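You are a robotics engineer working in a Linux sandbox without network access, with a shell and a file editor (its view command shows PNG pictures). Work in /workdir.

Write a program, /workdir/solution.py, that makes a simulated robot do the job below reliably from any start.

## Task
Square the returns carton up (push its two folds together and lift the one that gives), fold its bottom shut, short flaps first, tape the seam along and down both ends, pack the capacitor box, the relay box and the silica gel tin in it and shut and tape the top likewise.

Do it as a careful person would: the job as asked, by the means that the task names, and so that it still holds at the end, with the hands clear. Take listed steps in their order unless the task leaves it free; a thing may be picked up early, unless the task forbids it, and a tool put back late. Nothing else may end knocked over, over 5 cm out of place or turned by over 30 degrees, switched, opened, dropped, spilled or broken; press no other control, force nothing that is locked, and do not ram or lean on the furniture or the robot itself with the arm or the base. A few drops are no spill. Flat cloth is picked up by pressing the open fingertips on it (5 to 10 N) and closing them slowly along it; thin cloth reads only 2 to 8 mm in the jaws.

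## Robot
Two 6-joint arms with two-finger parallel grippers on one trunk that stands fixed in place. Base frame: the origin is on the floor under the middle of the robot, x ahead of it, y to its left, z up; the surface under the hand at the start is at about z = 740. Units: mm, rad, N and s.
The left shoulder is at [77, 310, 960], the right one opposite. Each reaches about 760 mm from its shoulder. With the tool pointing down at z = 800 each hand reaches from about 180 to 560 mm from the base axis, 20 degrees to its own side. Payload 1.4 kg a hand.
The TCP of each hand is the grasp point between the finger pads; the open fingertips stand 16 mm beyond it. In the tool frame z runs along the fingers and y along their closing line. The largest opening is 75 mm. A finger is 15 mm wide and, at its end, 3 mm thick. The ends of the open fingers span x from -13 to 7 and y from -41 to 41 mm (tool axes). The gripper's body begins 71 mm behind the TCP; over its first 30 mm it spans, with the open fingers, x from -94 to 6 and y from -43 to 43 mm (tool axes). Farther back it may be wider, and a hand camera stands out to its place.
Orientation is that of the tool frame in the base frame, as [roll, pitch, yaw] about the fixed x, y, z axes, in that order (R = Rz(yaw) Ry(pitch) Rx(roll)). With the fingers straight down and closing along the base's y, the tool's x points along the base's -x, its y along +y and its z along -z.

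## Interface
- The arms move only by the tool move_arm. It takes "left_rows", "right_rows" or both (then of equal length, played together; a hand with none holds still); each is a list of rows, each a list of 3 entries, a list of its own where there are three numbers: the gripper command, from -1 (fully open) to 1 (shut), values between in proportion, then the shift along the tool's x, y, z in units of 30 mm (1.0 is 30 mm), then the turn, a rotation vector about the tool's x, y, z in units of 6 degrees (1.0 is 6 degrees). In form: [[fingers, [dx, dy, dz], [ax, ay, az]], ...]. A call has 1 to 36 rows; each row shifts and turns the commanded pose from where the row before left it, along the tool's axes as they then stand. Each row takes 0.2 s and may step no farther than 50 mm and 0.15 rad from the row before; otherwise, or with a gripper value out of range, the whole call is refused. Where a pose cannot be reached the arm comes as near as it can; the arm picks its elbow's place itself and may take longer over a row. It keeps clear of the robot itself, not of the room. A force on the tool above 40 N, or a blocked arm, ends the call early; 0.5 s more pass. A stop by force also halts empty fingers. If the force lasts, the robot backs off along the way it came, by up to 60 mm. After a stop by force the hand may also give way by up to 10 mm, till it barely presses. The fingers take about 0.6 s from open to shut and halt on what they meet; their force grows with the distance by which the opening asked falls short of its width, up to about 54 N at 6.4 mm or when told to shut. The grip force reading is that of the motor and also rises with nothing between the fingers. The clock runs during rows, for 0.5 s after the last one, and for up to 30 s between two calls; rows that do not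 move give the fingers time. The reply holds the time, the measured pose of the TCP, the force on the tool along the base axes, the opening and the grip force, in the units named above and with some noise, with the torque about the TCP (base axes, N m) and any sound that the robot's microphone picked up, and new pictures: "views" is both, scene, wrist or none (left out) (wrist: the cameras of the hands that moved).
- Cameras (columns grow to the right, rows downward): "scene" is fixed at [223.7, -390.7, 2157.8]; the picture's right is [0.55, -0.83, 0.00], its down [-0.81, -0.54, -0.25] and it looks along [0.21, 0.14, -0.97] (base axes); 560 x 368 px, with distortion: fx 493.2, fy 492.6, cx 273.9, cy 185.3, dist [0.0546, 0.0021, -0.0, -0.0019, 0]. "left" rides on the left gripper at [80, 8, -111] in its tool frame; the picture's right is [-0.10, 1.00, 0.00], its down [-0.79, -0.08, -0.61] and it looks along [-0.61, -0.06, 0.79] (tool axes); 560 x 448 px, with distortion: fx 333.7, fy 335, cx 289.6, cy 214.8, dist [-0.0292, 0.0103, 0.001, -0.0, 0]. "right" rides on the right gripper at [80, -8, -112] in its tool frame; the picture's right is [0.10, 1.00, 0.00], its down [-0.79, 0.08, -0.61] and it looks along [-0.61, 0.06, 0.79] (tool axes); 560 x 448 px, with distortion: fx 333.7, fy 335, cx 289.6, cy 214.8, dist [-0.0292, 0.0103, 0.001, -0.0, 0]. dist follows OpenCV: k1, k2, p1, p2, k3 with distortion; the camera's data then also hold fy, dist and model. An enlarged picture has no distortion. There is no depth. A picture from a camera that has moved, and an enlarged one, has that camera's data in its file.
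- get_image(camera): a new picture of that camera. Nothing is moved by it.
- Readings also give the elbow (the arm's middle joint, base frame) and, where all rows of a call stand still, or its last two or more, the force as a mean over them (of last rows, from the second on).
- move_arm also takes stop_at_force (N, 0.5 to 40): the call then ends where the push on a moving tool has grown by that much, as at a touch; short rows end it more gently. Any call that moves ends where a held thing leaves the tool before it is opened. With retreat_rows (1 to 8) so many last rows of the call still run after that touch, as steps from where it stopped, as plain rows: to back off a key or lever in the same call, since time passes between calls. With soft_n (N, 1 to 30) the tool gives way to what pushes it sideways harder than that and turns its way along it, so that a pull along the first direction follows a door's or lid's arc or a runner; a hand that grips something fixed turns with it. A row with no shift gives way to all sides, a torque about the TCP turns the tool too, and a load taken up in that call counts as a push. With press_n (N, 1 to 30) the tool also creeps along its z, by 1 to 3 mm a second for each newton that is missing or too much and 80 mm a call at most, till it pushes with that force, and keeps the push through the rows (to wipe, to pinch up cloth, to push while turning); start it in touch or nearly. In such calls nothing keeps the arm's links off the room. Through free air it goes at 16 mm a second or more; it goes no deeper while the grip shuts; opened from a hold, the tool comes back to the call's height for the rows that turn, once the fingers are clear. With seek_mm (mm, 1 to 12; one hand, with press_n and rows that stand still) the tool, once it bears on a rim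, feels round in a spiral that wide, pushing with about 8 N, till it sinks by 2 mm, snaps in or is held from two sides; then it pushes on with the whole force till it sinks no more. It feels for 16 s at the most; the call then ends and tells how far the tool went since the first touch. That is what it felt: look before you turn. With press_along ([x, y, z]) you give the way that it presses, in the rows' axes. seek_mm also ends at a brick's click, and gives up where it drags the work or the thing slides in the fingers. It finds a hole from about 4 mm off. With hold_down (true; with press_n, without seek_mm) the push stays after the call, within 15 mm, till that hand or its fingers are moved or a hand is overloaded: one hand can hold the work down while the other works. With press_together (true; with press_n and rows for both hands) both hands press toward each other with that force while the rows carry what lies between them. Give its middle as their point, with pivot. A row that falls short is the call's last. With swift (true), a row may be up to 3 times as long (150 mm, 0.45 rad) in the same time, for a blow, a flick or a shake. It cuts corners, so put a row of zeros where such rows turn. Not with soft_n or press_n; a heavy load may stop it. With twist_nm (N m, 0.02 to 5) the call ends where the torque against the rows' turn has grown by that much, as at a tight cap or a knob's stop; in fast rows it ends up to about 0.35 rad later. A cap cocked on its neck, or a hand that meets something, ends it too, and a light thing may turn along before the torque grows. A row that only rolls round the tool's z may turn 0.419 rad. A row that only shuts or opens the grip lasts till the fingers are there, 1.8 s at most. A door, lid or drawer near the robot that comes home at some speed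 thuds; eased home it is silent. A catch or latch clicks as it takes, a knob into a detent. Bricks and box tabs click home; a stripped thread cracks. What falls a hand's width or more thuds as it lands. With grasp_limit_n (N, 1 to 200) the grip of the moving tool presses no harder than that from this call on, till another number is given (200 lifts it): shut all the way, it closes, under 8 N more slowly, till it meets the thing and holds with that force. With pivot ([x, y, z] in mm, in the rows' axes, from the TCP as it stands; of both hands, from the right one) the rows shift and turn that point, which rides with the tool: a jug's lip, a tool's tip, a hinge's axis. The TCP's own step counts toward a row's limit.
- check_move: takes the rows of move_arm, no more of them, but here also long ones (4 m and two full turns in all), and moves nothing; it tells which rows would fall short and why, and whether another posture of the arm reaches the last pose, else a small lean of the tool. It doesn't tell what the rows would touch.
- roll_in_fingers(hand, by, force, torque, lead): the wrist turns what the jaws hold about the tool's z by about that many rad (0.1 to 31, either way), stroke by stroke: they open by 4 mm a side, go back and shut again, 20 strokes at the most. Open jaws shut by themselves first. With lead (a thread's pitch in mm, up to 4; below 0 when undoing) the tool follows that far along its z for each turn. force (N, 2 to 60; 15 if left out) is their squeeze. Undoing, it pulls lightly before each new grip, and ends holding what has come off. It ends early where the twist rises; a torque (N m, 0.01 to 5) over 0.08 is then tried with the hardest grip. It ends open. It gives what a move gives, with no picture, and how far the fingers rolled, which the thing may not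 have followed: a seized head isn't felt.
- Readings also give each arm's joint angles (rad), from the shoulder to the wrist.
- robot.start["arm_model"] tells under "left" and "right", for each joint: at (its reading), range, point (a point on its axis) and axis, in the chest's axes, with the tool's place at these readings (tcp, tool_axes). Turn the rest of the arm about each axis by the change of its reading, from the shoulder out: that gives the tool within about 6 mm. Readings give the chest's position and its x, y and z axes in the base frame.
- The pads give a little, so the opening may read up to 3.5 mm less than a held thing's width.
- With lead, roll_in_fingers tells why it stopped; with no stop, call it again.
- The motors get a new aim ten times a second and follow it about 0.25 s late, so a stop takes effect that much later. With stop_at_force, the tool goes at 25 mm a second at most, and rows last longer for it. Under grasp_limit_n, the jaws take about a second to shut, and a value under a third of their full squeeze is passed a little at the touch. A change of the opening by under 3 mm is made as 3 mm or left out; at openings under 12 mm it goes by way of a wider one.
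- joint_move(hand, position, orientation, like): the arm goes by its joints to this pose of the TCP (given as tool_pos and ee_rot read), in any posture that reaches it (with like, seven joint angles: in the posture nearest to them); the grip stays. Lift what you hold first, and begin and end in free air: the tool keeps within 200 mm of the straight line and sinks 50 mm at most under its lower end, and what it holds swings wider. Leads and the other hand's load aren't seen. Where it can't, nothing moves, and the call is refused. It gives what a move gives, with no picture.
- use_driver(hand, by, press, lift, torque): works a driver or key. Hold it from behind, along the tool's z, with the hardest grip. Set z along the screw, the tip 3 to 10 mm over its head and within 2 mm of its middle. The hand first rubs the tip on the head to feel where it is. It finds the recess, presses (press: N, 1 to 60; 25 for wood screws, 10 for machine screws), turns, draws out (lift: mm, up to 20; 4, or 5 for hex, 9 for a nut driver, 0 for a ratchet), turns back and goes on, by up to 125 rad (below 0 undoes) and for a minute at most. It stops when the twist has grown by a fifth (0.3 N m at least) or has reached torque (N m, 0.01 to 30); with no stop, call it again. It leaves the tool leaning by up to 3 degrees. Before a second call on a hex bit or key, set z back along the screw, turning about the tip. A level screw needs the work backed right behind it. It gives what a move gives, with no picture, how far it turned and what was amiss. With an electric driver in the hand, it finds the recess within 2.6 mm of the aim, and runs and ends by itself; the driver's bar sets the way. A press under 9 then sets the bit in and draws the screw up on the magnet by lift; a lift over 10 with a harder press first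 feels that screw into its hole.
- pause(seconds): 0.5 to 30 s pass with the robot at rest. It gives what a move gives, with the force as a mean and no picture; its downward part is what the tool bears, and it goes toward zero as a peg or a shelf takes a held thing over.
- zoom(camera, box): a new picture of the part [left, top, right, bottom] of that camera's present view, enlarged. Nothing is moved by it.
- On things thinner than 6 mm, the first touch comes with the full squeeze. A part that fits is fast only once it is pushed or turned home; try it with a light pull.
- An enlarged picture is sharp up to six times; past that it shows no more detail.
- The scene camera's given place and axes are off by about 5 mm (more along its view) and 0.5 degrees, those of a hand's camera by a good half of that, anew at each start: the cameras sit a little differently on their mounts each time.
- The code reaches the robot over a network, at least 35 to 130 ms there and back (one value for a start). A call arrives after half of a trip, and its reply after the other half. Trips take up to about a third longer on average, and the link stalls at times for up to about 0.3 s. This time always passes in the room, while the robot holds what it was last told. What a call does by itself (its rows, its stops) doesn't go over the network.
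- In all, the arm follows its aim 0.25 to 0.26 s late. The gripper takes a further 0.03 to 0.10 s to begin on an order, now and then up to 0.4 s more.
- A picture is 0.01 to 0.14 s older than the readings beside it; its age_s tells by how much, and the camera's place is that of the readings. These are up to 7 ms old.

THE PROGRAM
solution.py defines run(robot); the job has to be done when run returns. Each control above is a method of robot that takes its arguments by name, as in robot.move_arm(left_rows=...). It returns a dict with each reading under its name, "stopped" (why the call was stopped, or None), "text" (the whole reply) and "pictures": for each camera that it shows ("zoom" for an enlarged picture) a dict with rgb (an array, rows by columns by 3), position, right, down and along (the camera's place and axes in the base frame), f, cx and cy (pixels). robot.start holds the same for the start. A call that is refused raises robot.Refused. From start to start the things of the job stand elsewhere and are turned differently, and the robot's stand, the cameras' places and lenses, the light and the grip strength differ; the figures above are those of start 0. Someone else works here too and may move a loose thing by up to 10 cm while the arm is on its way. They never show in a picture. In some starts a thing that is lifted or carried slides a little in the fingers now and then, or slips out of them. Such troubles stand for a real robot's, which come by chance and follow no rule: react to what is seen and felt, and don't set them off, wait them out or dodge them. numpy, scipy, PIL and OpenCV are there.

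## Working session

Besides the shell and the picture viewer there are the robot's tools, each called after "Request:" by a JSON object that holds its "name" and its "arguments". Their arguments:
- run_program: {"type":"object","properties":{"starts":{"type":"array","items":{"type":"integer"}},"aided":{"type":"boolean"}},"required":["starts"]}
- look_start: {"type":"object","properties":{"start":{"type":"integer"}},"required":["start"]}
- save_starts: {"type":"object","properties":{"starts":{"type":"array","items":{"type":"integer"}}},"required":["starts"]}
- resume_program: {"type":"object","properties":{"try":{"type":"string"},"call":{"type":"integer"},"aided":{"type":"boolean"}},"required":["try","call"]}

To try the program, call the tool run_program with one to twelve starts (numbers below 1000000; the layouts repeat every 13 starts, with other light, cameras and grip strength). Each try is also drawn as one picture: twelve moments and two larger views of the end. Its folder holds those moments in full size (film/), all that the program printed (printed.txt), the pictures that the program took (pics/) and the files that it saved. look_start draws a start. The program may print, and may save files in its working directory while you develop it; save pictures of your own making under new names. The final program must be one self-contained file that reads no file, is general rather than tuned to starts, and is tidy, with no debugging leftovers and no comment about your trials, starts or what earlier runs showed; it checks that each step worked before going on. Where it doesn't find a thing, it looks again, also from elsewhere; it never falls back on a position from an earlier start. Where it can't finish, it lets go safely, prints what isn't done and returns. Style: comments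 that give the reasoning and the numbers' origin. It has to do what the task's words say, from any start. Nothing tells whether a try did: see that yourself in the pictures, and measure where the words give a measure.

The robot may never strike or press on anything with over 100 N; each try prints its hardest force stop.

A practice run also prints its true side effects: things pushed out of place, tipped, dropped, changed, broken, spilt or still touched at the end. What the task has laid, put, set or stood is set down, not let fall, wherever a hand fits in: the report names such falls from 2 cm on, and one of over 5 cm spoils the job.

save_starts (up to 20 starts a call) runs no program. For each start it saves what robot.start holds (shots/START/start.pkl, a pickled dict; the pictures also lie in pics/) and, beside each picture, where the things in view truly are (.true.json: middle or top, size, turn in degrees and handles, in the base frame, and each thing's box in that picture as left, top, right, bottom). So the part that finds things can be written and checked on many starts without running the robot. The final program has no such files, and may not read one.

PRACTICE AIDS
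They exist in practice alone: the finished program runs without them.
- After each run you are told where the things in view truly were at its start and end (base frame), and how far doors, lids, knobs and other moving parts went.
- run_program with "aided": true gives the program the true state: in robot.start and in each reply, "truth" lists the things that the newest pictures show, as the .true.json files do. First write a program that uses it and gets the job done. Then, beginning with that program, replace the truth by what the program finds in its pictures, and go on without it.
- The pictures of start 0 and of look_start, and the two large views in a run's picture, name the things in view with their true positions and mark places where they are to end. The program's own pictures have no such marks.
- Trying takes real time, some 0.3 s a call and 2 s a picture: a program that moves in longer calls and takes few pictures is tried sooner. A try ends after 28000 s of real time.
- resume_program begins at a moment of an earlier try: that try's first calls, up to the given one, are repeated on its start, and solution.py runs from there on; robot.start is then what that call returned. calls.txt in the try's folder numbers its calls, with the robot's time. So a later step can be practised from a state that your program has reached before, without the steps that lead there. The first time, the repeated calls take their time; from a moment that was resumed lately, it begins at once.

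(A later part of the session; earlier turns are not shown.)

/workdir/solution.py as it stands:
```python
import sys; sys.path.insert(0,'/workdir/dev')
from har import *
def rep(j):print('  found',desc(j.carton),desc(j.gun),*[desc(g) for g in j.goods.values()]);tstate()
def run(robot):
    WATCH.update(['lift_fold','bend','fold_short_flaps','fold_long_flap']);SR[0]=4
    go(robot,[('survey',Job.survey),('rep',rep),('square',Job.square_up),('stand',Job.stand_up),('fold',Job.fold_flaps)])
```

View /tmp/a.png

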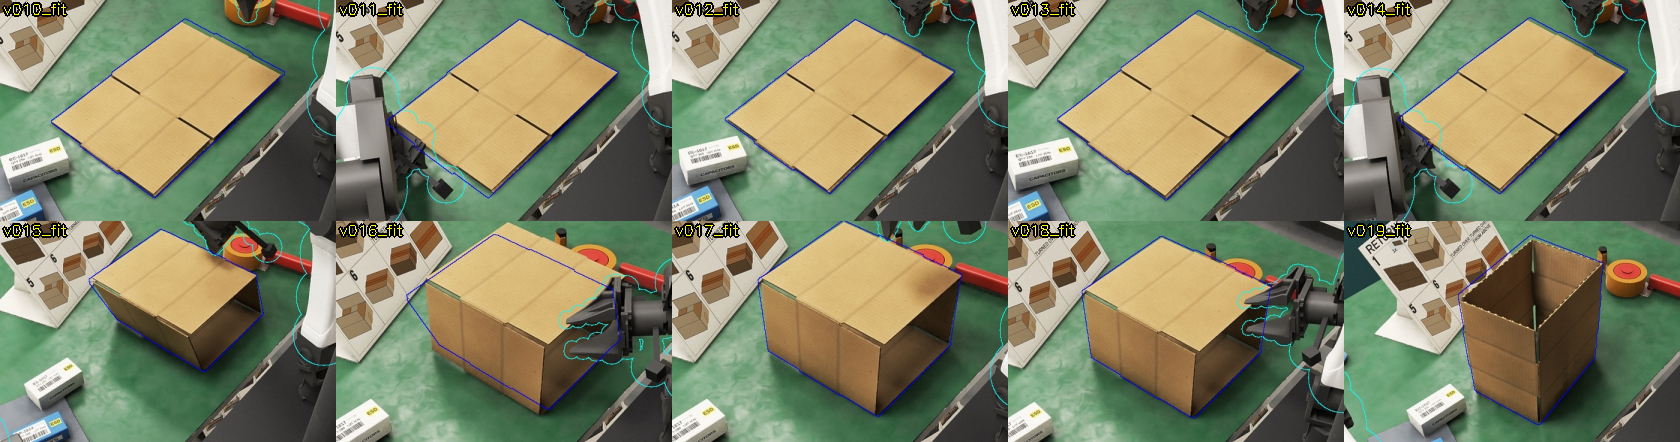

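```bash
cd /workdir; wc -l src/*.py dev/*.py solution.py; cat src/a_geometry.py src/b_motion.py
```

```text
   174 src/a_geometry.py
   185 src/b_motion.py
   133 src/c_things.py
   268 src/d_pictures.py
   139 src/e_eyes.py
   317 src/f_job.py
     6 dev/ck.py
    68 dev/dbg.py
    68 dev/geo.py
    50 dev/gn.py
    91 dev/har.py
    61 dev/kin.py
    11 dev/lay.py
   219 dev/lib.py
    50 dev/mock.py
    17 dev/mont.py
    45 dev/sq.py
    62 dev/st.py
    77 dev/steps.py
    18 dev/stiff.py
    21 dev/tp.py
    68 dev/up.py
     6 solution.py
  2154 total
import itertools
import re

import cv2
import numpy as np
from scipy.optimize import least_squares, minimize
from scipy.spatial.transform import Rotation

# ----------------------------------------------------------------------------- geometry
# Lengths are in mm, forces in N. Joint angles are in rad, all other angles in degrees.
X, Y, Z = np.eye(3)
DEG = np.pi / 180
HANDS = ("left", "right")
SIDE = {"left": 1, "right": -1}
OTHER = {"left": "right", "right": "left"}
TABLE_Z = 740.0


def vec(*a):
    return np.array(a, float)


def unit(v):
    return v / np.linalg.norm(v)


def turn(axis, rad):
    """Rotation matrices about a unit axis, for one angle or an array of them."""
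    k = np.array([[0, -axis[2], axis[1]], [axis[2], 0, -axis[0]], [-axis[1], axis[0], 0]])
    a = np.asarray(rad, float)[..., None, None]
    return np.eye(3) + np.sin(a) * k + (1 - np.cos(a)) * (k @ k)


def rotvec(R):
    return Rotation.from_matrix(R).as_rotvec()


def wrap(degrees, period=360):
    return (degrees + period / 2) % period - period / 2


def stack(poses):
    """Poses (position, orientation) as one array of positions and one of orientations."""
    return [np.array(part) for part in zip(*poses)]


def down(heading=0.0, lean=0.0, side=0.0, roll=0.0):
    """Tool orientation. From straight down, the fingertips lean ahead along the heading and
    then to its left (side); roll turns the hand about its fingers."""
    straight = np.diag([-1.0, 1.0, -1.0])
    return turn(Z, heading * DEG) @ turn(X, side * DEG) @ turn(Y, -lean * DEG) @ straight @ turn(Z, roll * DEG)


# ----------------------------------------------------------------------------- the arms
# Link lengths and joint ranges are those of robot.start["arm_model"], written as a base
# yaw, three pitch joints, a wrist yaw and a wrist roll.
UPPER, FORE, WRIST = 264.0, vec(245, 0, 60), 74.0
FLANGE_TO_TCP = vec(44, 0, 166.3)
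TOOL_AHEAD = np.array([[0, 0, 1], [0, 1, 0], [-1, 0, 0]], float)
LOW = vec(-2.58, -1.536, 0.035, -1.536, -1.536, -2.059)
HIGH = vec(2.58, 2.059, 3.054, 1.536, 1.536, 2.059)
# Joint stiffness in N m/rad, from the lag of the tool behind its command under known pushes.
STIFFNESS = vec(280, 350, 350, 30, 11.5, 9)
FINGERTIP = vec(-3, 0, 16)


def shoulder(hand):
    return vec(60, 300 * SIDE[hand], 960)


def forward(hand, q):
    """Joint angles (..., 6) -> TCP, tool axes, a point on each joint's axis, those axes."""
    R1 = turn(Z, q[..., 0])
    p2 = shoulder(hand) + R1 @ vec(20, 0, 0)
    R2 = R1 @ turn(Y, q[..., 1])
    p3 = p2 + R2 @ (UPPER * Z)
    R3 = R2 @ turn(Y, q[..., 2] - np.pi / 2)
    p4 = p3 + R3 @ FORE
    R4 = R3 @ turn(Y, q[..., 3])
    p5 = p4 + R4 @ (WRIST * X)
    R5 = R4 @ turn(Z, q[..., 4])
    R = R5 @ turn(X, q[..., 5]) @ TOOL_AHEAD
    points = [shoulder(hand), p2, p3, p4, p5, p5]
    return p5 + R @ FLANGE_TO_TCP, R, points, [Z, R1 @ Y, R1 @ Y, R1 @ Y, R4 @ Z, R5 @ X]


def inverse(hand, p, R):
    """Poses -> joint angles (elbow up) and the margin: rad left to the nearest joint stop,
    or the spare reach in units of 200 mm. Below 0 the pose is out of reach."""
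    w = p - R @ FLANGE_TO_TCP - shoulder(hand)
    base = np.arctan2(w[..., 1], w[..., 0])
    M = turn(Z, -base) @ R @ TOOL_AHEAD.T
    pitch = np.arctan2(-M[..., 2, 0], M[..., 0, 0])
    yaw = np.arcsin(np.clip(M[..., 1, 0], -1, 1))
    roll = np.arctan2(-M[..., 1, 2], M[..., 1, 1])
    x = np.hypot(w[..., 0], w[..., 1]) - WRIST * np.cos(pitch) - 20
    z = w[..., 2] + WRIST * np.sin(pitch)
    reach, fore = np.hypot(x, z), np.linalg.norm(FORE)
    bend = np.arccos(np.clip((reach ** 2 - UPPER ** 2 - fore ** 2) / (2 * UPPER * fore), -1, 1))
    lift = np.arctan2(x, z) - np.arctan2(fore * np.sin(bend), UPPER + fore * np.cos(bend))
    elbow = bend + np.arctan2(FORE[2], FORE[0])
    q = np.stack([base, lift, elbow, wrap(pitch - lift - elbow + np.pi / 2, 2 * np.pi), yaw, roll], -1)
    return q, np.minimum(np.minimum(q - LOW, HIGH - q).min(-1), (UPPER + fore - 8 - reach) / 200)


def place(hand, R, point, where, force=None, weights=()):
    """The command that brings a point of the tool to a place. It lies so far beyond that the
    soft joints push with `force` there and bear the weights ((tool point, N), ...)."""
    p = where - R @ point
    loads = [(p + R @ at, newtons * Z) for at, newtons in weights] + ([] if force is None else [(where, force)])
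    if not loads:
        return p, R
    q = inverse(hand, p, R)[0]
    points, axes = forward(hand, q)[2:]
    torque = sum((np.cross(axes, (at - np.array(points)) / 1000) @ f for at, f in loads))
    return forward(hand, q + torque / STIFFNESS)[:2]


def tip(hand, R, where, force=None):
    return place(hand, R, FINGERTIP, where, force)


# ----------------------------------------------------------------------------- clearances
# The hand as balls (x, y, z, radius in the tool frame), from its given spans and from how
# its fingers and camera look in the pictures. The first four of a finger are its tip.
FINGER_BALLS = vec([-7, 1.5, 12, 4], [2, 1.5, 12, 4], [-14, 3, -6, 6], [0, 3, -6, 6], [-26, 5, -28, 8],
                   [-3, 7, -28, 9], [-50, 9, -50, 10], [-25, 10, -52, 13], [-5, 11, -52, 13], [-80, 10, -62, 12])
BODY_BALLS = vec(*[[x, y, -78, 14] for x in (-80, -44, -8) for y in (-32, 0, 32)],
                 *[[-44, 0, z, 31] for z in (-105, -135, -165)],
                 [-80, 0, -100, 18], [15, 0, -120, 9], [45, 0, -120, 9])
FINGERTIP_BALLS = [0, 1, 2, 3, 10, 11, 12, 13]
# (from joint, to joint, share of the way, radius) along wrist, forearm and upper arm
LINK_BALLS = ([(4, 3, t, 37) for t in (0.5, 1)] + [(3, 2, t, 38) for t in (0.2, 0.4, 0.6, 0.8)]
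              + [(3, 2, 1, 48)] + [(2, 1, t, 44) for t in (0.3, 0.6, 0.9)])


def hand_balls(hand, grip):
    finger = FINGER_BALLS + vec(0, 18.75 * (1 - grip), 0, 0)
    return np.vstack([finger, finger * vec(1, -1, 1, 1), BODY_BALLS, [84, 8 * SIDE[hand], -117, 22]])


def arm_balls(hand, q, tool_balls):
    """Centres (..., n, 3) and radii of the balls that stand for an arm with its hand."""
    p, R, joints, axes = forward(hand, q)
    tool = p[..., None, :] + tool_balls[:, :3] @ np.swapaxes(R, -1, -2)
    links = [joints[a] + (joints[b] - joints[a]) * t for a, b, t, _ in LINK_BALLS]
    motor = [joints[4] + axes[4] * out for out in (35, 62)]  # the wrist's yaw motor stands out by 90 mm
    radii = np.r_[tool_balls[:, 3], [r for *_, r in LINK_BALLS], 33, 33]
    return np.concatenate([tool, np.stack(links + motor, -2)], -2), radii


def box(centre, size, R=np.eye(3)):
    return np.array(centre, float), np.array(size, float) / 2, R


def box_gaps(balls, boxes):
    """For each ball, its distance from the nearest box (below 0: how deep it is inside)."""
    centres, radii = balls
    gaps = np.full(centres.shape[:-1], 1e3)
    for centre, half, R in boxes:
        d = np.abs((centres - centre) @ R) - half
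        gaps = np.minimum(gaps, np.linalg.norm(np.maximum(d, 0), axis=-1) + np.minimum(d.max(-1), 0))
    return gaps - radii


def ball_gap(a, b):
    d = np.linalg.norm(a[0][..., :, None, :] - b[0][..., None, :, :], axis=-1)
    return (d - a[1][:, None] - b[1]).min((-1, -2))


# The table; the robot's crossbar, as far out as check_move refuses the hand's camera; its mast;
# and the next table to the left, on which a heat sealer stands with its arm raised.
FIXED = [box((500, 0, TABLE_Z - 100), (3000, 3000, 200)), box((48, 0, 755), (236, 860, 210)),
         box((-35, 0, 1300), (70, 70, 900)), box((720, 990, TABLE_Z), (1000, 1000, 500))]


# ----------------------------------------------------------------------------- motion
class Trouble(Exception):
    """A step did not work out."""


class Arms:
    """Moves the two arms, and keeps track of the commanded poses that rows start from."""

    def __init__(self, robot):
        self.robot = robot
        self.reading = robot.start
        self.command = {h: self.pose(h) for h in HANDS}
        self.grip = {h: float(np.clip(1 - self.width(h) / 37.5, -1, 1)) for h in HANDS}
        self.load = {h: np.zeros((0, 4)) for h in HANDS}  # balls of what a hand carries
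        self.sounds = []
        self.random = np.random.default_rng(0)

    def pose(self, hand):
        R = Rotation.from_euler("xyz", self.reading[hand + "_ee_rot"]).as_matrix()
        return vec(*self.reading[hand + "_tool_pos"]), R

    def point(self, hand, point=FINGERTIP):
        p, R = self.pose(hand)
        return p + R @ point

    def force(self, hand):
        return vec(*self.reading[hand + "_wrist_force"])

    def width(self, hand):
        return self.reading[hand + "_grip_width"]

    def joints(self, hand):
        return inverse(hand, *self.command[hand])[0]

    def balls(self, hand, q=None, grip=None):
        tool = np.vstack([hand_balls(hand, self.grip[hand] if grip is None else grip), self.load[hand]])
        return arm_balls(hand, self.joints(hand) if q is None else q, tool)

    def play(self, paths, settle=1, **options):
        """Runs paths (hand: one pose a row) together. Returns whether they ran to their end."""
        count = max(len(path) for path in paths.values()) + settle
        paths = {h: list(path) + [path[-1]] * (count - len(path)) for h, path in paths.items()}
        for first in range(0, count, 36):
            rows = {}
            for hand, path in paths.items():
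                rows[hand + "_rows"] = []
                for p, R in path[first:first + 36]:
                    p0, R0 = self.command[hand]
                    rows[hand + "_rows"].append([self.grip[hand], (R0.T @ (p - p0) / 30).tolist(),
                                                 (rotvec(R0.T @ R) / (6 * DEG)).tolist()])
                    self.command[hand] = p, R
            self.reading = self.robot.move_arm(**rows, **options)
            self.sounds += re.findall("rip|snap|thud", str(self.reading.get("heard")))
            if self.reading["stopped"] or "out of reach" in self.reading["text"]:
                for hand in paths:
                    self.command[hand] = self.pose(hand)
                return False
        return True

    def move(self, *stations, step=20.0, swing=0.1, settle=1, **options):
        """Straight lines through stations ({hand: pose}); the hands reach each one together.
        step (mm) and swing (rad) are the most that a row of 0.2 s covers."""
        paths = {h: [self.command[h]] for h in stations[0]}
        for station in stations:
            legs = {h: (p - paths[h][-1][0], rotvec(paths[h][-1][1].T @ R)) for h, (p, R) in station.items()}
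            n = int(max(max(np.linalg.norm(d) / step, np.linalg.norm(w) / swing) for d, w in legs.values())) + 1
            for hand, (d, w) in legs.items():
                p, R = paths[hand][-1]
                paths[hand] += [(p + d * i / n, R @ Rotation.from_rotvec(w * i / n).as_matrix())
                                for i in range(1, n + 1)]
        return self.play({h: path[1:] for h, path in paths.items()}, settle, **options)

    def wait(self, seconds):
        self.reading = self.robot.pause(seconds=seconds)

    def shifted(self, hand, by):
        p, R = self.command[hand]
        return p + by, R

    def fingers(self, grips, rows=3, **options):
        self.grip.update(grips)
        self.play({h: [self.command[h]] for h in grips}, rows - 1, **options)

    def touch(self, hand, way, force=5.0):
        """Moves along the vector `way` until the push has grown by `force`. True at a touch."""
        return not self.move({hand: self.shifted(hand, way)}, step=4, stop_at_force=force)

    def room(self, hand, p, R, boxes, grip=None, other=None):
        """How comfortable poses are, in mm: the least of the clearance (the fingertips, which
        are to touch things, aside) and the reach margin, with 0.01 rad counted as 1 mm."""
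        q, spare = inverse(hand, p, R)
        room, within = 100 * spare, spare > 0
        if within.any():
            balls = self.balls(hand, q[within], grip)
            gaps = np.delete(box_gaps(balls, boxes + FIXED), FINGERTIP_BALLS, -1).min(-1)
            room[within] = np.minimum(room[within], gaps if other is None else np.minimum(gaps, ball_gap(balls, other) - 10))
        return room

    def least_room(self, hand, poses, boxes, grip=None, other=None):
        return self.room(hand, *stack(poses), boxes, grip, other).min()

    def easiest(self, hand, options, poses, boxes, grip=None, enough=10.0):
        """The first of the options whose poses leave enough room, or else the one that leaves most."""
        return max(options, key=lambda option: min(enough, self.least_room(hand, poses(option), boxes, grip)))

    def route(self, hand, goal, boxes, margin):
        """Joint angles of a way to `goal` that keeps clear of the boxes and the other arm:
        direct if it can be, else by a two-tree random search, then shortened."""
        start, other = self.joints(hand), self.balls(OTHER[hand])

        def clearance(q):
            balls = self.balls(hand, q)
            return np.minimum(box_gaps(balls, boxes + FIXED).min(-1), ball_gap(balls, other) - 10)

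        ends = [(forward(hand, q)[0], clearance(q) - 2) for q in (start, goal)]

        def free(a, b):
            q = np.linspace(a, b, 2 + int(np.abs(b - a).max() / 0.035))
            p = forward(hand, q)[0]
            # Near its ends the way may be as tight as those ends are.
            need = np.min([c + 0.2 * np.linalg.norm(p - e, axis=1) for e, c in ends], 0)
            return bool((clearance(q) >= np.minimum(need, margin)).all())

        trees = [[(start, None)], [(goal, None)]]
        way = [start, goal] if free(start, goal) else None
        for trial in range(1500):
            if way:
                break
            tree, far = trees[trial % 2], trees[1 - trial % 2]
            middle = start + (goal - start) * self.random.random()
            aim = np.clip(middle + self.random.normal(size=6) * vec(0.3, 0.4, 0.5, 0.6, 0.5, 0.5) * (1 + trial / 500),
                          LOW + 0.1, HIGH - vec(0.1, 0.1, 0.5, 0.1, 0.2, 0.1))
            aim[2], aim[4] = max(aim[2], 0.45), max(aim[4], -1.33)
            near = min(tree, key=lambda node: np.abs(node[0] - aim).sum())
            aim = near[0] + (aim - near[0]) * min(1.0, self.random.uniform(0.1, 0.7) / np.abs(aim - near[0]).max())
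            if not free(near[0], aim):
                continue
            tree.append((aim, near))
            meet = min(far, key=lambda node: np.abs(node[0] - aim).sum())
            if free(aim, meet[0]):
                halves = []
                for node in (tree[-1], meet):
                    halves.append([])
                    while node:
                        halves[-1].append(node[0])
                        node = node[1]
                way = (halves[0][::-1] + halves[1])[::-1 if trial % 2 else 1]
        if not way:
            raise Trouble("no clear way for the %s arm" % hand)
        for _ in range(30 if len(way) > 2 else 0):
            i, j = sorted(self.random.choice(len(way) - 1, 2, replace=False))
            a = way[i] + (way[i + 1] - way[i]) * self.random.random()
            b = way[j] + (way[j + 1] - way[j]) * self.random.random()
            if free(a, b):
                way = way[:i + 1] + [a, b] + way[j + 1:]
        return way

    def travel(self, goals, boxes, grips=None, margin=22.0, step=42.0):
        """Takes hands through free air to their goal poses, one after the other, or together
        where their ways allow it. The grips change before the hands set off."""
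        start, ways = dict(self.command), {}
        wait = 2 * any(self.grip[hand] != grip for hand, grip in (grips or {}).items())
        self.grip.update(grips or {})
        for hand, (p, R) in goals.items():
            q, spare = inverse(hand, p, R)
            if spare < 0:
                raise Trouble("a pose is out of the %s arm's reach" % hand)
            way = self.route(hand, q, boxes, margin)
            fine = np.vstack([np.linspace(a, b, 2 + int(np.abs(b - a).max() / 0.004)) for a, b in zip(way, way[1:])])
            ps, Rs = forward(hand, fine)[:2]
            length = np.maximum(np.linalg.norm(np.diff(ps, axis=0), axis=1) / step,
                                np.linalg.norm(rotvec(np.swapaxes(Rs[:-1], 1, 2) @ Rs[1:]), axis=1) / 0.125)
            length = np.r_[0, np.cumsum(length)]
            marks = np.linspace(0, length[-1], 2 + int(length[-1]))[1:]
            ways[hand] = np.vstack([fine[[0] * wait], fine[np.searchsorted(length, marks[:-1])], q])
            self.command[hand] = p, R
        self.command = start
        count = max(len(q) for q in ways.values())
        both = [self.balls(h, q[np.minimum(np.arange(count), len(q) - 1)]) for h, q in ways.items()]
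        together = len(both) == 2 and ball_gap(*both).min() > 40
        for group in [list(ways)] if together else [[h] for h in ways]:
            if not self.play({h: list(zip(*forward(h, ways[h])[:2])) for h in group}):
                raise Trouble("an arm was stopped on its way")
```

```bash
cd /workdir; cat src/c_things.py src/e_eyes.py
```

```text
# ----------------------------------------------------------------------------- the things
NEAR, RIGHT, FAR, LEFT = range(4)  # the carton's sides, as seen from the robot at a yaw of 0
OPEN, SHUT = (0, 0, 0, 0), (90, 90, 90, 90)


def frame_of(y, z):
    return np.c_[np.cross(y, z), y, z]


def corners(centre, half, R):
    return centre + (np.array(list(itertools.product((-1, 1), repeat=3))) * half) @ R.T


class Carton:
    """The carton, resting on the table with the middle of its walls over (x, y). Its creases
    are 240 and 170 mm apart, its walls 100 mm high, its flaps 85 mm long, its board 4 mm thick.
    At a yaw of 0 its long walls run from left to right (u). pitch: 0 lying with the end to be
    worked on toward the robot, 90 with that end up. skew: the angle between its walls, 2 when
    flat. flaps, under: how far the flaps of that end and of the other one are folded in."""

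    def __init__(self, x, y, yaw, pitch=90.0, skew=90.0, flaps=OPEN, under=OPEN):
        self.state = dict(x=x, y=y, yaw=yaw, pitch=pitch, skew=skew, flaps=flaps, under=under)
        self.__dict__.update(self.state)
        self.u = turn(Z, yaw * DEG) @ -Y
        self.v = np.cross(Z, self.u)
        self.frame = np.c_[self.u, self.v, Z]
        self.axes = turn(self.u, -pitch * DEG) @ np.c_[self.u, Z, -self.v]
        long, short = 120 * self.u, 85 * self.axes @ vec(np.cos(skew * DEG), np.sin(skew * DEG), 0)
        self.creases = np.array([-long - short, long - short, long + short, short - long])
        self.middle = vec(x, y, 0)
        self.middle[2] = TABLE_Z - self.outline()[..., 2].min()

    def but(self, **changes):
        return Carton(**{**self.state, **changes})

    def moved(self, **by):
        return self.but(**{name: self.state[name] + change for name, change in by.items()})

    def at(self, u, v, height):
        return vec(self.x, self.y, TABLE_Z + height) + u * self.u + v * self.v

    def flap(self, side, angle=None, end=1):
        """The middle of a flap's hinge, half of that hinge as a vector, the direction from the
        hinge to the flap's free edge, and the normal in which the flap moves as it folds in."""
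        a, b = self.creases[side], self.creases[(side + 1) % 4]
        angle = ((self.flaps if end > 0 else self.under)[side] if angle is None else angle) * DEG
        up, inward = end * self.axes[:, 2], np.cross(self.axes[:, 2], unit(b - a))
        # The short flaps hinge one thickness lower, so as to lie under the long ones.
        hinge = self.middle + (a + b) / 2 + (47 if side % 2 else 51) * up - 2 * inward
        return (hinge, (b - a) / 2, np.cos(angle) * up + np.sin(angle) * inward,
                np.cos(angle) * inward - np.sin(angle) * up)

    def boxes(self, without=None):
        """Walls and flaps as boxes; `without` leaves out that side's flap of the working end."""
        boxes = []
        for side in range(4):
            for end in (1, -1):
                hinge, half, out, normal = self.flap(side, end=end)
                size = (2 * np.linalg.norm(half), 4, 85)
                if (side, end) != (without, 1):
                    boxes.append(box(hinge + 42.5 * out, size, frame_of(normal, out)))
            hinge, _, up, inward = self.flap(side, 0)
            boxes.append(box(hinge - up * ((hinge - self.middle) @ up), (size[0] + 8, 4, 100), frame_of(inward, up)))
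        return boxes

    def outline(self):
        return np.array([corners(*b) for b in self.boxes()])

    def top(self):
        """The height of the long flaps' outer faces above the table, once they are shut."""
        return self.middle[2] - TABLE_Z + 53

    def pinch(self, side, along, slant, flip=1, back=0.0, askew=0.0):
        """The pose of jaws that hold a flap 64 mm from its hinge and `along` from its middle.
        The fingers point at the hinge, turned by `slant` within the flap's plane and by `askew`
        out of it; `back` draws them off the flap."""
        hinge, half, out, _ = self.flap(side)
        aim, normal = self.flap(side, self.flaps[side] + askew)[2:]
        z = -aim * np.cos(slant * DEG) + unit(half) * np.sin(slant * DEG)
        return hinge + 64 * out + along * unit(half) - back * z, frame_of(flip * normal, z)

    def bent(self, side, angle):
        return self.but(flaps=tuple(angle if i == side else a for i, a in enumerate(self.flaps)))


class Good:
    """One of the things to be packed, by the middle of its top face and its yaw."""
    SIZES = {"capacitor box": vec(110, 54, 42), "relay box": vec(100, 48, 36), "silica gel tin": vec(52, 52, 47)}

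    def __init__(self, name, top, yaw):
        self.name, self.top, self.yaw, self.size = name, top, yaw, self.SIZES[name]
        self.round = self.size[0] == self.size[1]

    def moved(self, x=0.0, y=0.0, yaw=0.0):
        return Good(self.name, self.top + vec(x, y, 0), self.yaw + yaw)

    def boxes(self):
        return [box(self.top - Z * self.size[2] / 2, self.size, turn(Z, self.yaw * DEG))]

    def rim(self):
        """Points round the top face, from its middle, and their outward normals, side by side."""
        if self.round:
            normals = turn(Z, np.arange(32) * np.pi / 16) @ X
            return normals * 25.6, normals
        axes, along = turn(Z, self.yaw * DEG), np.linspace(-0.85, 0.85, 8)[:, None]
        sides = [(X, Y), (Y, -X), (-X, -Y), (-Y, X)]
        points = np.vstack([(normal + along * way) * self.size / 2 for normal, way in sides])
        return points @ axes.T, np.repeat([normal for normal, _ in sides], 8, 0) @ axes.T


class Gun:
    """The tape gun lying on its side. In its own frame x runs from the handle to the head and
    z is up; the sizes were measured in the pictures."""
    HUB, HANDLE, ROLLER = vec(33, 11, 27), vec(-90, -17, 0), vec(139, -49, 0)
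    BALLS = vec([-138, -17, 0, 20], [-100, -17, 0, 20], [33, 11, 0, 60], [105, -30, 0, 28], [139, -49, 0, 26])

    def __init__(self, x, y, yaw):
        self.x, self.y, self.yaw = x, y, yaw
        self.centre, self.axes = vec(x, y, TABLE_Z + 29), turn(Z, yaw * DEG)

    def moved(self, x=0.0, y=0.0, yaw=0.0):
        return Gun(self.x + x, self.y + y, self.yaw + yaw)

    def boxes(self):
        parts = ((33, 11, 0), (108, 108, 58)), ((120, -35, 0), (65, 55, 58)), (self.HANDLE, (130, 21, 29))
        return [box(self.centre + self.axes @ middle, size, self.axes) for middle, size in parts]

    def outline(self):
        """Its red parts: the hub of the roll and the handle."""
        hub = self.HUB + 36 * turn(Z, np.arange(20) * np.pi / 10) @ X
        return [self.centre + hub @ self.axes.T, corners(*self.boxes()[2])]


class Eyes:
    """Takes pictures and finds the things in them."""

    def __init__(self, arms):
        self.arms = arms
        self.scene = View(arms.robot.start["pictures"]["scene"])
        self.cast = vec(0, 0, 0)
        self.shift = vec(0, 0, 0)  # from where the scene camera sees things to where the hands find them

    def view(self, points=None):
        """The scene camera's picture: all of it, or enlarged round some points."""
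        robot = self.arms.robot
        if points is None:
            picture = robot.get_image(camera="scene")["pictures"]["scene"]
        else:
            p = self.scene.pixels(points.reshape(-1, 3) - self.shift)
            low = np.clip(p.min(0), 0, self.scene.size - 50)
            high = np.clip(p.max(0), low + 50, self.scene.size)
            picture = robot.zoom(camera="scene", box=[int(n) for n in (*low, *high)])["pictures"]["zoom"]
        view = View(picture, self.cast)
        view.position += self.shift
        for hand in HANDS:
            view.hidden |= view.drawn([], self.arms.balls(hand, inverse(hand, *self.arms.pose(hand))[0])) > 0
        return view

    def around(self, centre, radius):
        return self.view(corners(centre, vec(radius, radius, 10), np.eye(3)))

    def from_hand(self, hand):
        view = View(self.arms.robot.get_image(camera=hand)["pictures"][hand])
        view.hidden = view.rgb.max(-1) < 75  # its own black fingers
        return view

    def sight(self, balls, points):
        """For each point, by how much the scene camera's line of sight to it clears the balls."""
        rays = points - self.scene.position
        rays /= np.linalg.norm(rays, axis=-1, keepdims=True)
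        centres = balls[0] - self.scene.position
        aside = np.sqrt(np.maximum((centres ** 2).sum(-1)[..., None] - (centres @ rays.T) ** 2, 0))
        return (aside - balls[1][:, None]).min(-2)

    def make_way(self, points, boxes, hands=HANDS):
        """Parks those hands that hide any of the points, as near by as will do."""
        arms, goals, points = self.arms, {}, points.reshape(-1, 3)
        for hand in hands:
            if (self.sight(arms.balls(hand), points) < 25).any():
                parks = [(shoulder(hand) + turn(Z, bearing * DEG) @ vec(out, 0, up), down(bearing, lean))
                         for bearing in SIDE[hand] * vec(-15, 0, 20, 40, 60, 75)
                         for out, up, lean in ((260, 40, 0), (330, 90, 25))]
                p, R = stack(parks)
                q = inverse(hand, p, R)[0]
                hides = (self.sight(arms.balls(hand, q), points) < 25).mean(-1)
                cramped = arms.room(hand, p, R, boxes) < 10
                goal = parks[np.argmin(1000 * cramped + 30 * hides + np.abs(q - arms.joints(hand)).max(-1))]
                if np.linalg.norm(goal[0] - arms.command[hand][0]) > 1:
                    goals[hand] = goal
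        if goals:
            arms.travel(goals, boxes)

    def line_up(self, place, boxes):
        """The scene camera's given place is off, which shifts things on the table by up to 2 cm.
        Each hand shows it the fingertips over a clear place, and the difference is kept."""
        arms, errors = self.arms, []
        for hand in HANDS:
            ray = place + 60 * SIDE[hand] * Y - self.scene.position
            spot = self.scene.position + ray * (1 + 45 / ray[2])
            R = np.array([down(heading, lean, side) for heading in range(-90, 91, 30)
                          for lean in (0, 25) for side in (-40, 40)])
            p = spot - R @ FINGERTIP
            centres, radii = arms.balls(hand, inverse(hand, p, R)[0], 1)
            body = slice(2 * len(FINGER_BALLS), None)
            seen = self.sight((centres[:, body], radii[body]), spot[None])[:, 0]
            best = np.argmax(np.minimum(3 * arms.room(hand, p, R, boxes, 1), seen))
            self.make_way(corners(spot, vec(70, 70, 0), np.eye(3)), boxes, [OTHER[hand]])
            arms.travel({hand: (p[best], R[best])}, boxes, {hand: 1})
            view = self.around(spot, 100)
            places = arms.point(hand) + grid(np.arange(-40.0, 40), np.arange(-40.0, 40), 0)
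            red, blue, light = np.moveaxis(view.sample(view.tones(2), places), -1, 0)
            # The fingers are a dark grey. An opening of 7 mm drops the carton's slots.
            dark = blobs(opened((np.hypot(red, blue) < 0.17) & (light < 4.85), 7), 100)
            if dark:
                way = unit(arms.point(hand) - view.on_level(view.pixels(arms.pose(hand)[0]), places[0, 0, 2]))
                along = places[dark[0]] @ way
                end = places[dark[0]][along > along.max() - 6].mean(0) + way
                errors.append(arms.point(hand) - end)
                DEBUG(view, end, arms.point(hand))
        errors = [error for error in errors if np.linalg.norm(error) < 33]
        if errors:
            self.shift = self.shift + np.mean(errors, 0)
        return errors

    def carton(self, guesses, **steps):
        """The carton that fits the picture best, from guesses at its state, and its misfit.
        Where it is not near the first guess, it is looked for all over the table."""
        steps = dict(x=6, y=6, yaw=3, **steps)
        view = self.view(guesses[0].outline() + 45 * corners(0, 1, np.eye(3)) * vec(1, 1, 0))
        best = fit_outline(view, board_mask(view), guesses[0], steps)
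        if best[1] > 0.1:
            view = self.view()
            x, y, _ = card_patch(view, guesses[0].middle[2] - TABLE_Z).mean(0)
            fits = [fit_outline(view, board_mask(view), guess.but(x=x, y=y).moved(yaw=yaw), steps)
                    for guess in guesses for yaw in (0, -40, 40)]
            guess = min(fits, key=lambda fit: fit[1])[0]
            view = self.view(guess.outline() + 30 * corners(0, 1, np.eye(3)) * vec(1, 1, 0))
            best = min(best, fit_outline(view, board_mask(view), guess, steps), key=lambda fit: fit[1])
        return best

    def flat(self):
        guess = guess_flat(self.view())
        view = self.view(guess.outline() + 30 * corners(0, 1, np.eye(3)) * vec(1, 1, 0))
        flat, misfit = fit_outline(view, board_mask(view), guess, dict(x=5, y=5, yaw=2))
        return slot_side(view, flat), misfit

    def gun(self, view):
        """The gun, looked at closely where the picture shows red; None if it isn't there whole."""
        places, red = red_places(view)
        for part in blobs(red, 60)[:3]:
            near = self.around(places[part].mean(0), 190)
            gun, misfit = find_gun(near)
            if misfit < 0.3 and near.sees(np.vstack(gun.outline())).mean() > 0.8:
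                return gun
        return None

    def good(self, view, name, others):
        """A good on the table. The best match in the whole picture is checked in an enlarged one;
        if it fails there, the next best is tried. None if none holds."""
        hidden, size = view.hidden.copy(), Good.SIZES[name]
        view.hidden |= view.drawn([corners(*b) for b in others]) > 0
        guess, found = Good(name, vec(490, 70, TABLE_Z + 6 + size[2]), 0), (None, 0.45)
        for _ in range(3):
            rough = match_rim(view, guess, 330, 2.5)[0]
            found = max(found, match_rim(self.around(rough.top, 85), rough, 20, 1.0), key=lambda match: match[1])
            if found[1] > 0.6:
                break
            view.hidden |= view.drawn([corners(*rough.boxes()[0])]) > 0
        view.hidden = hidden
        return found[0]
```

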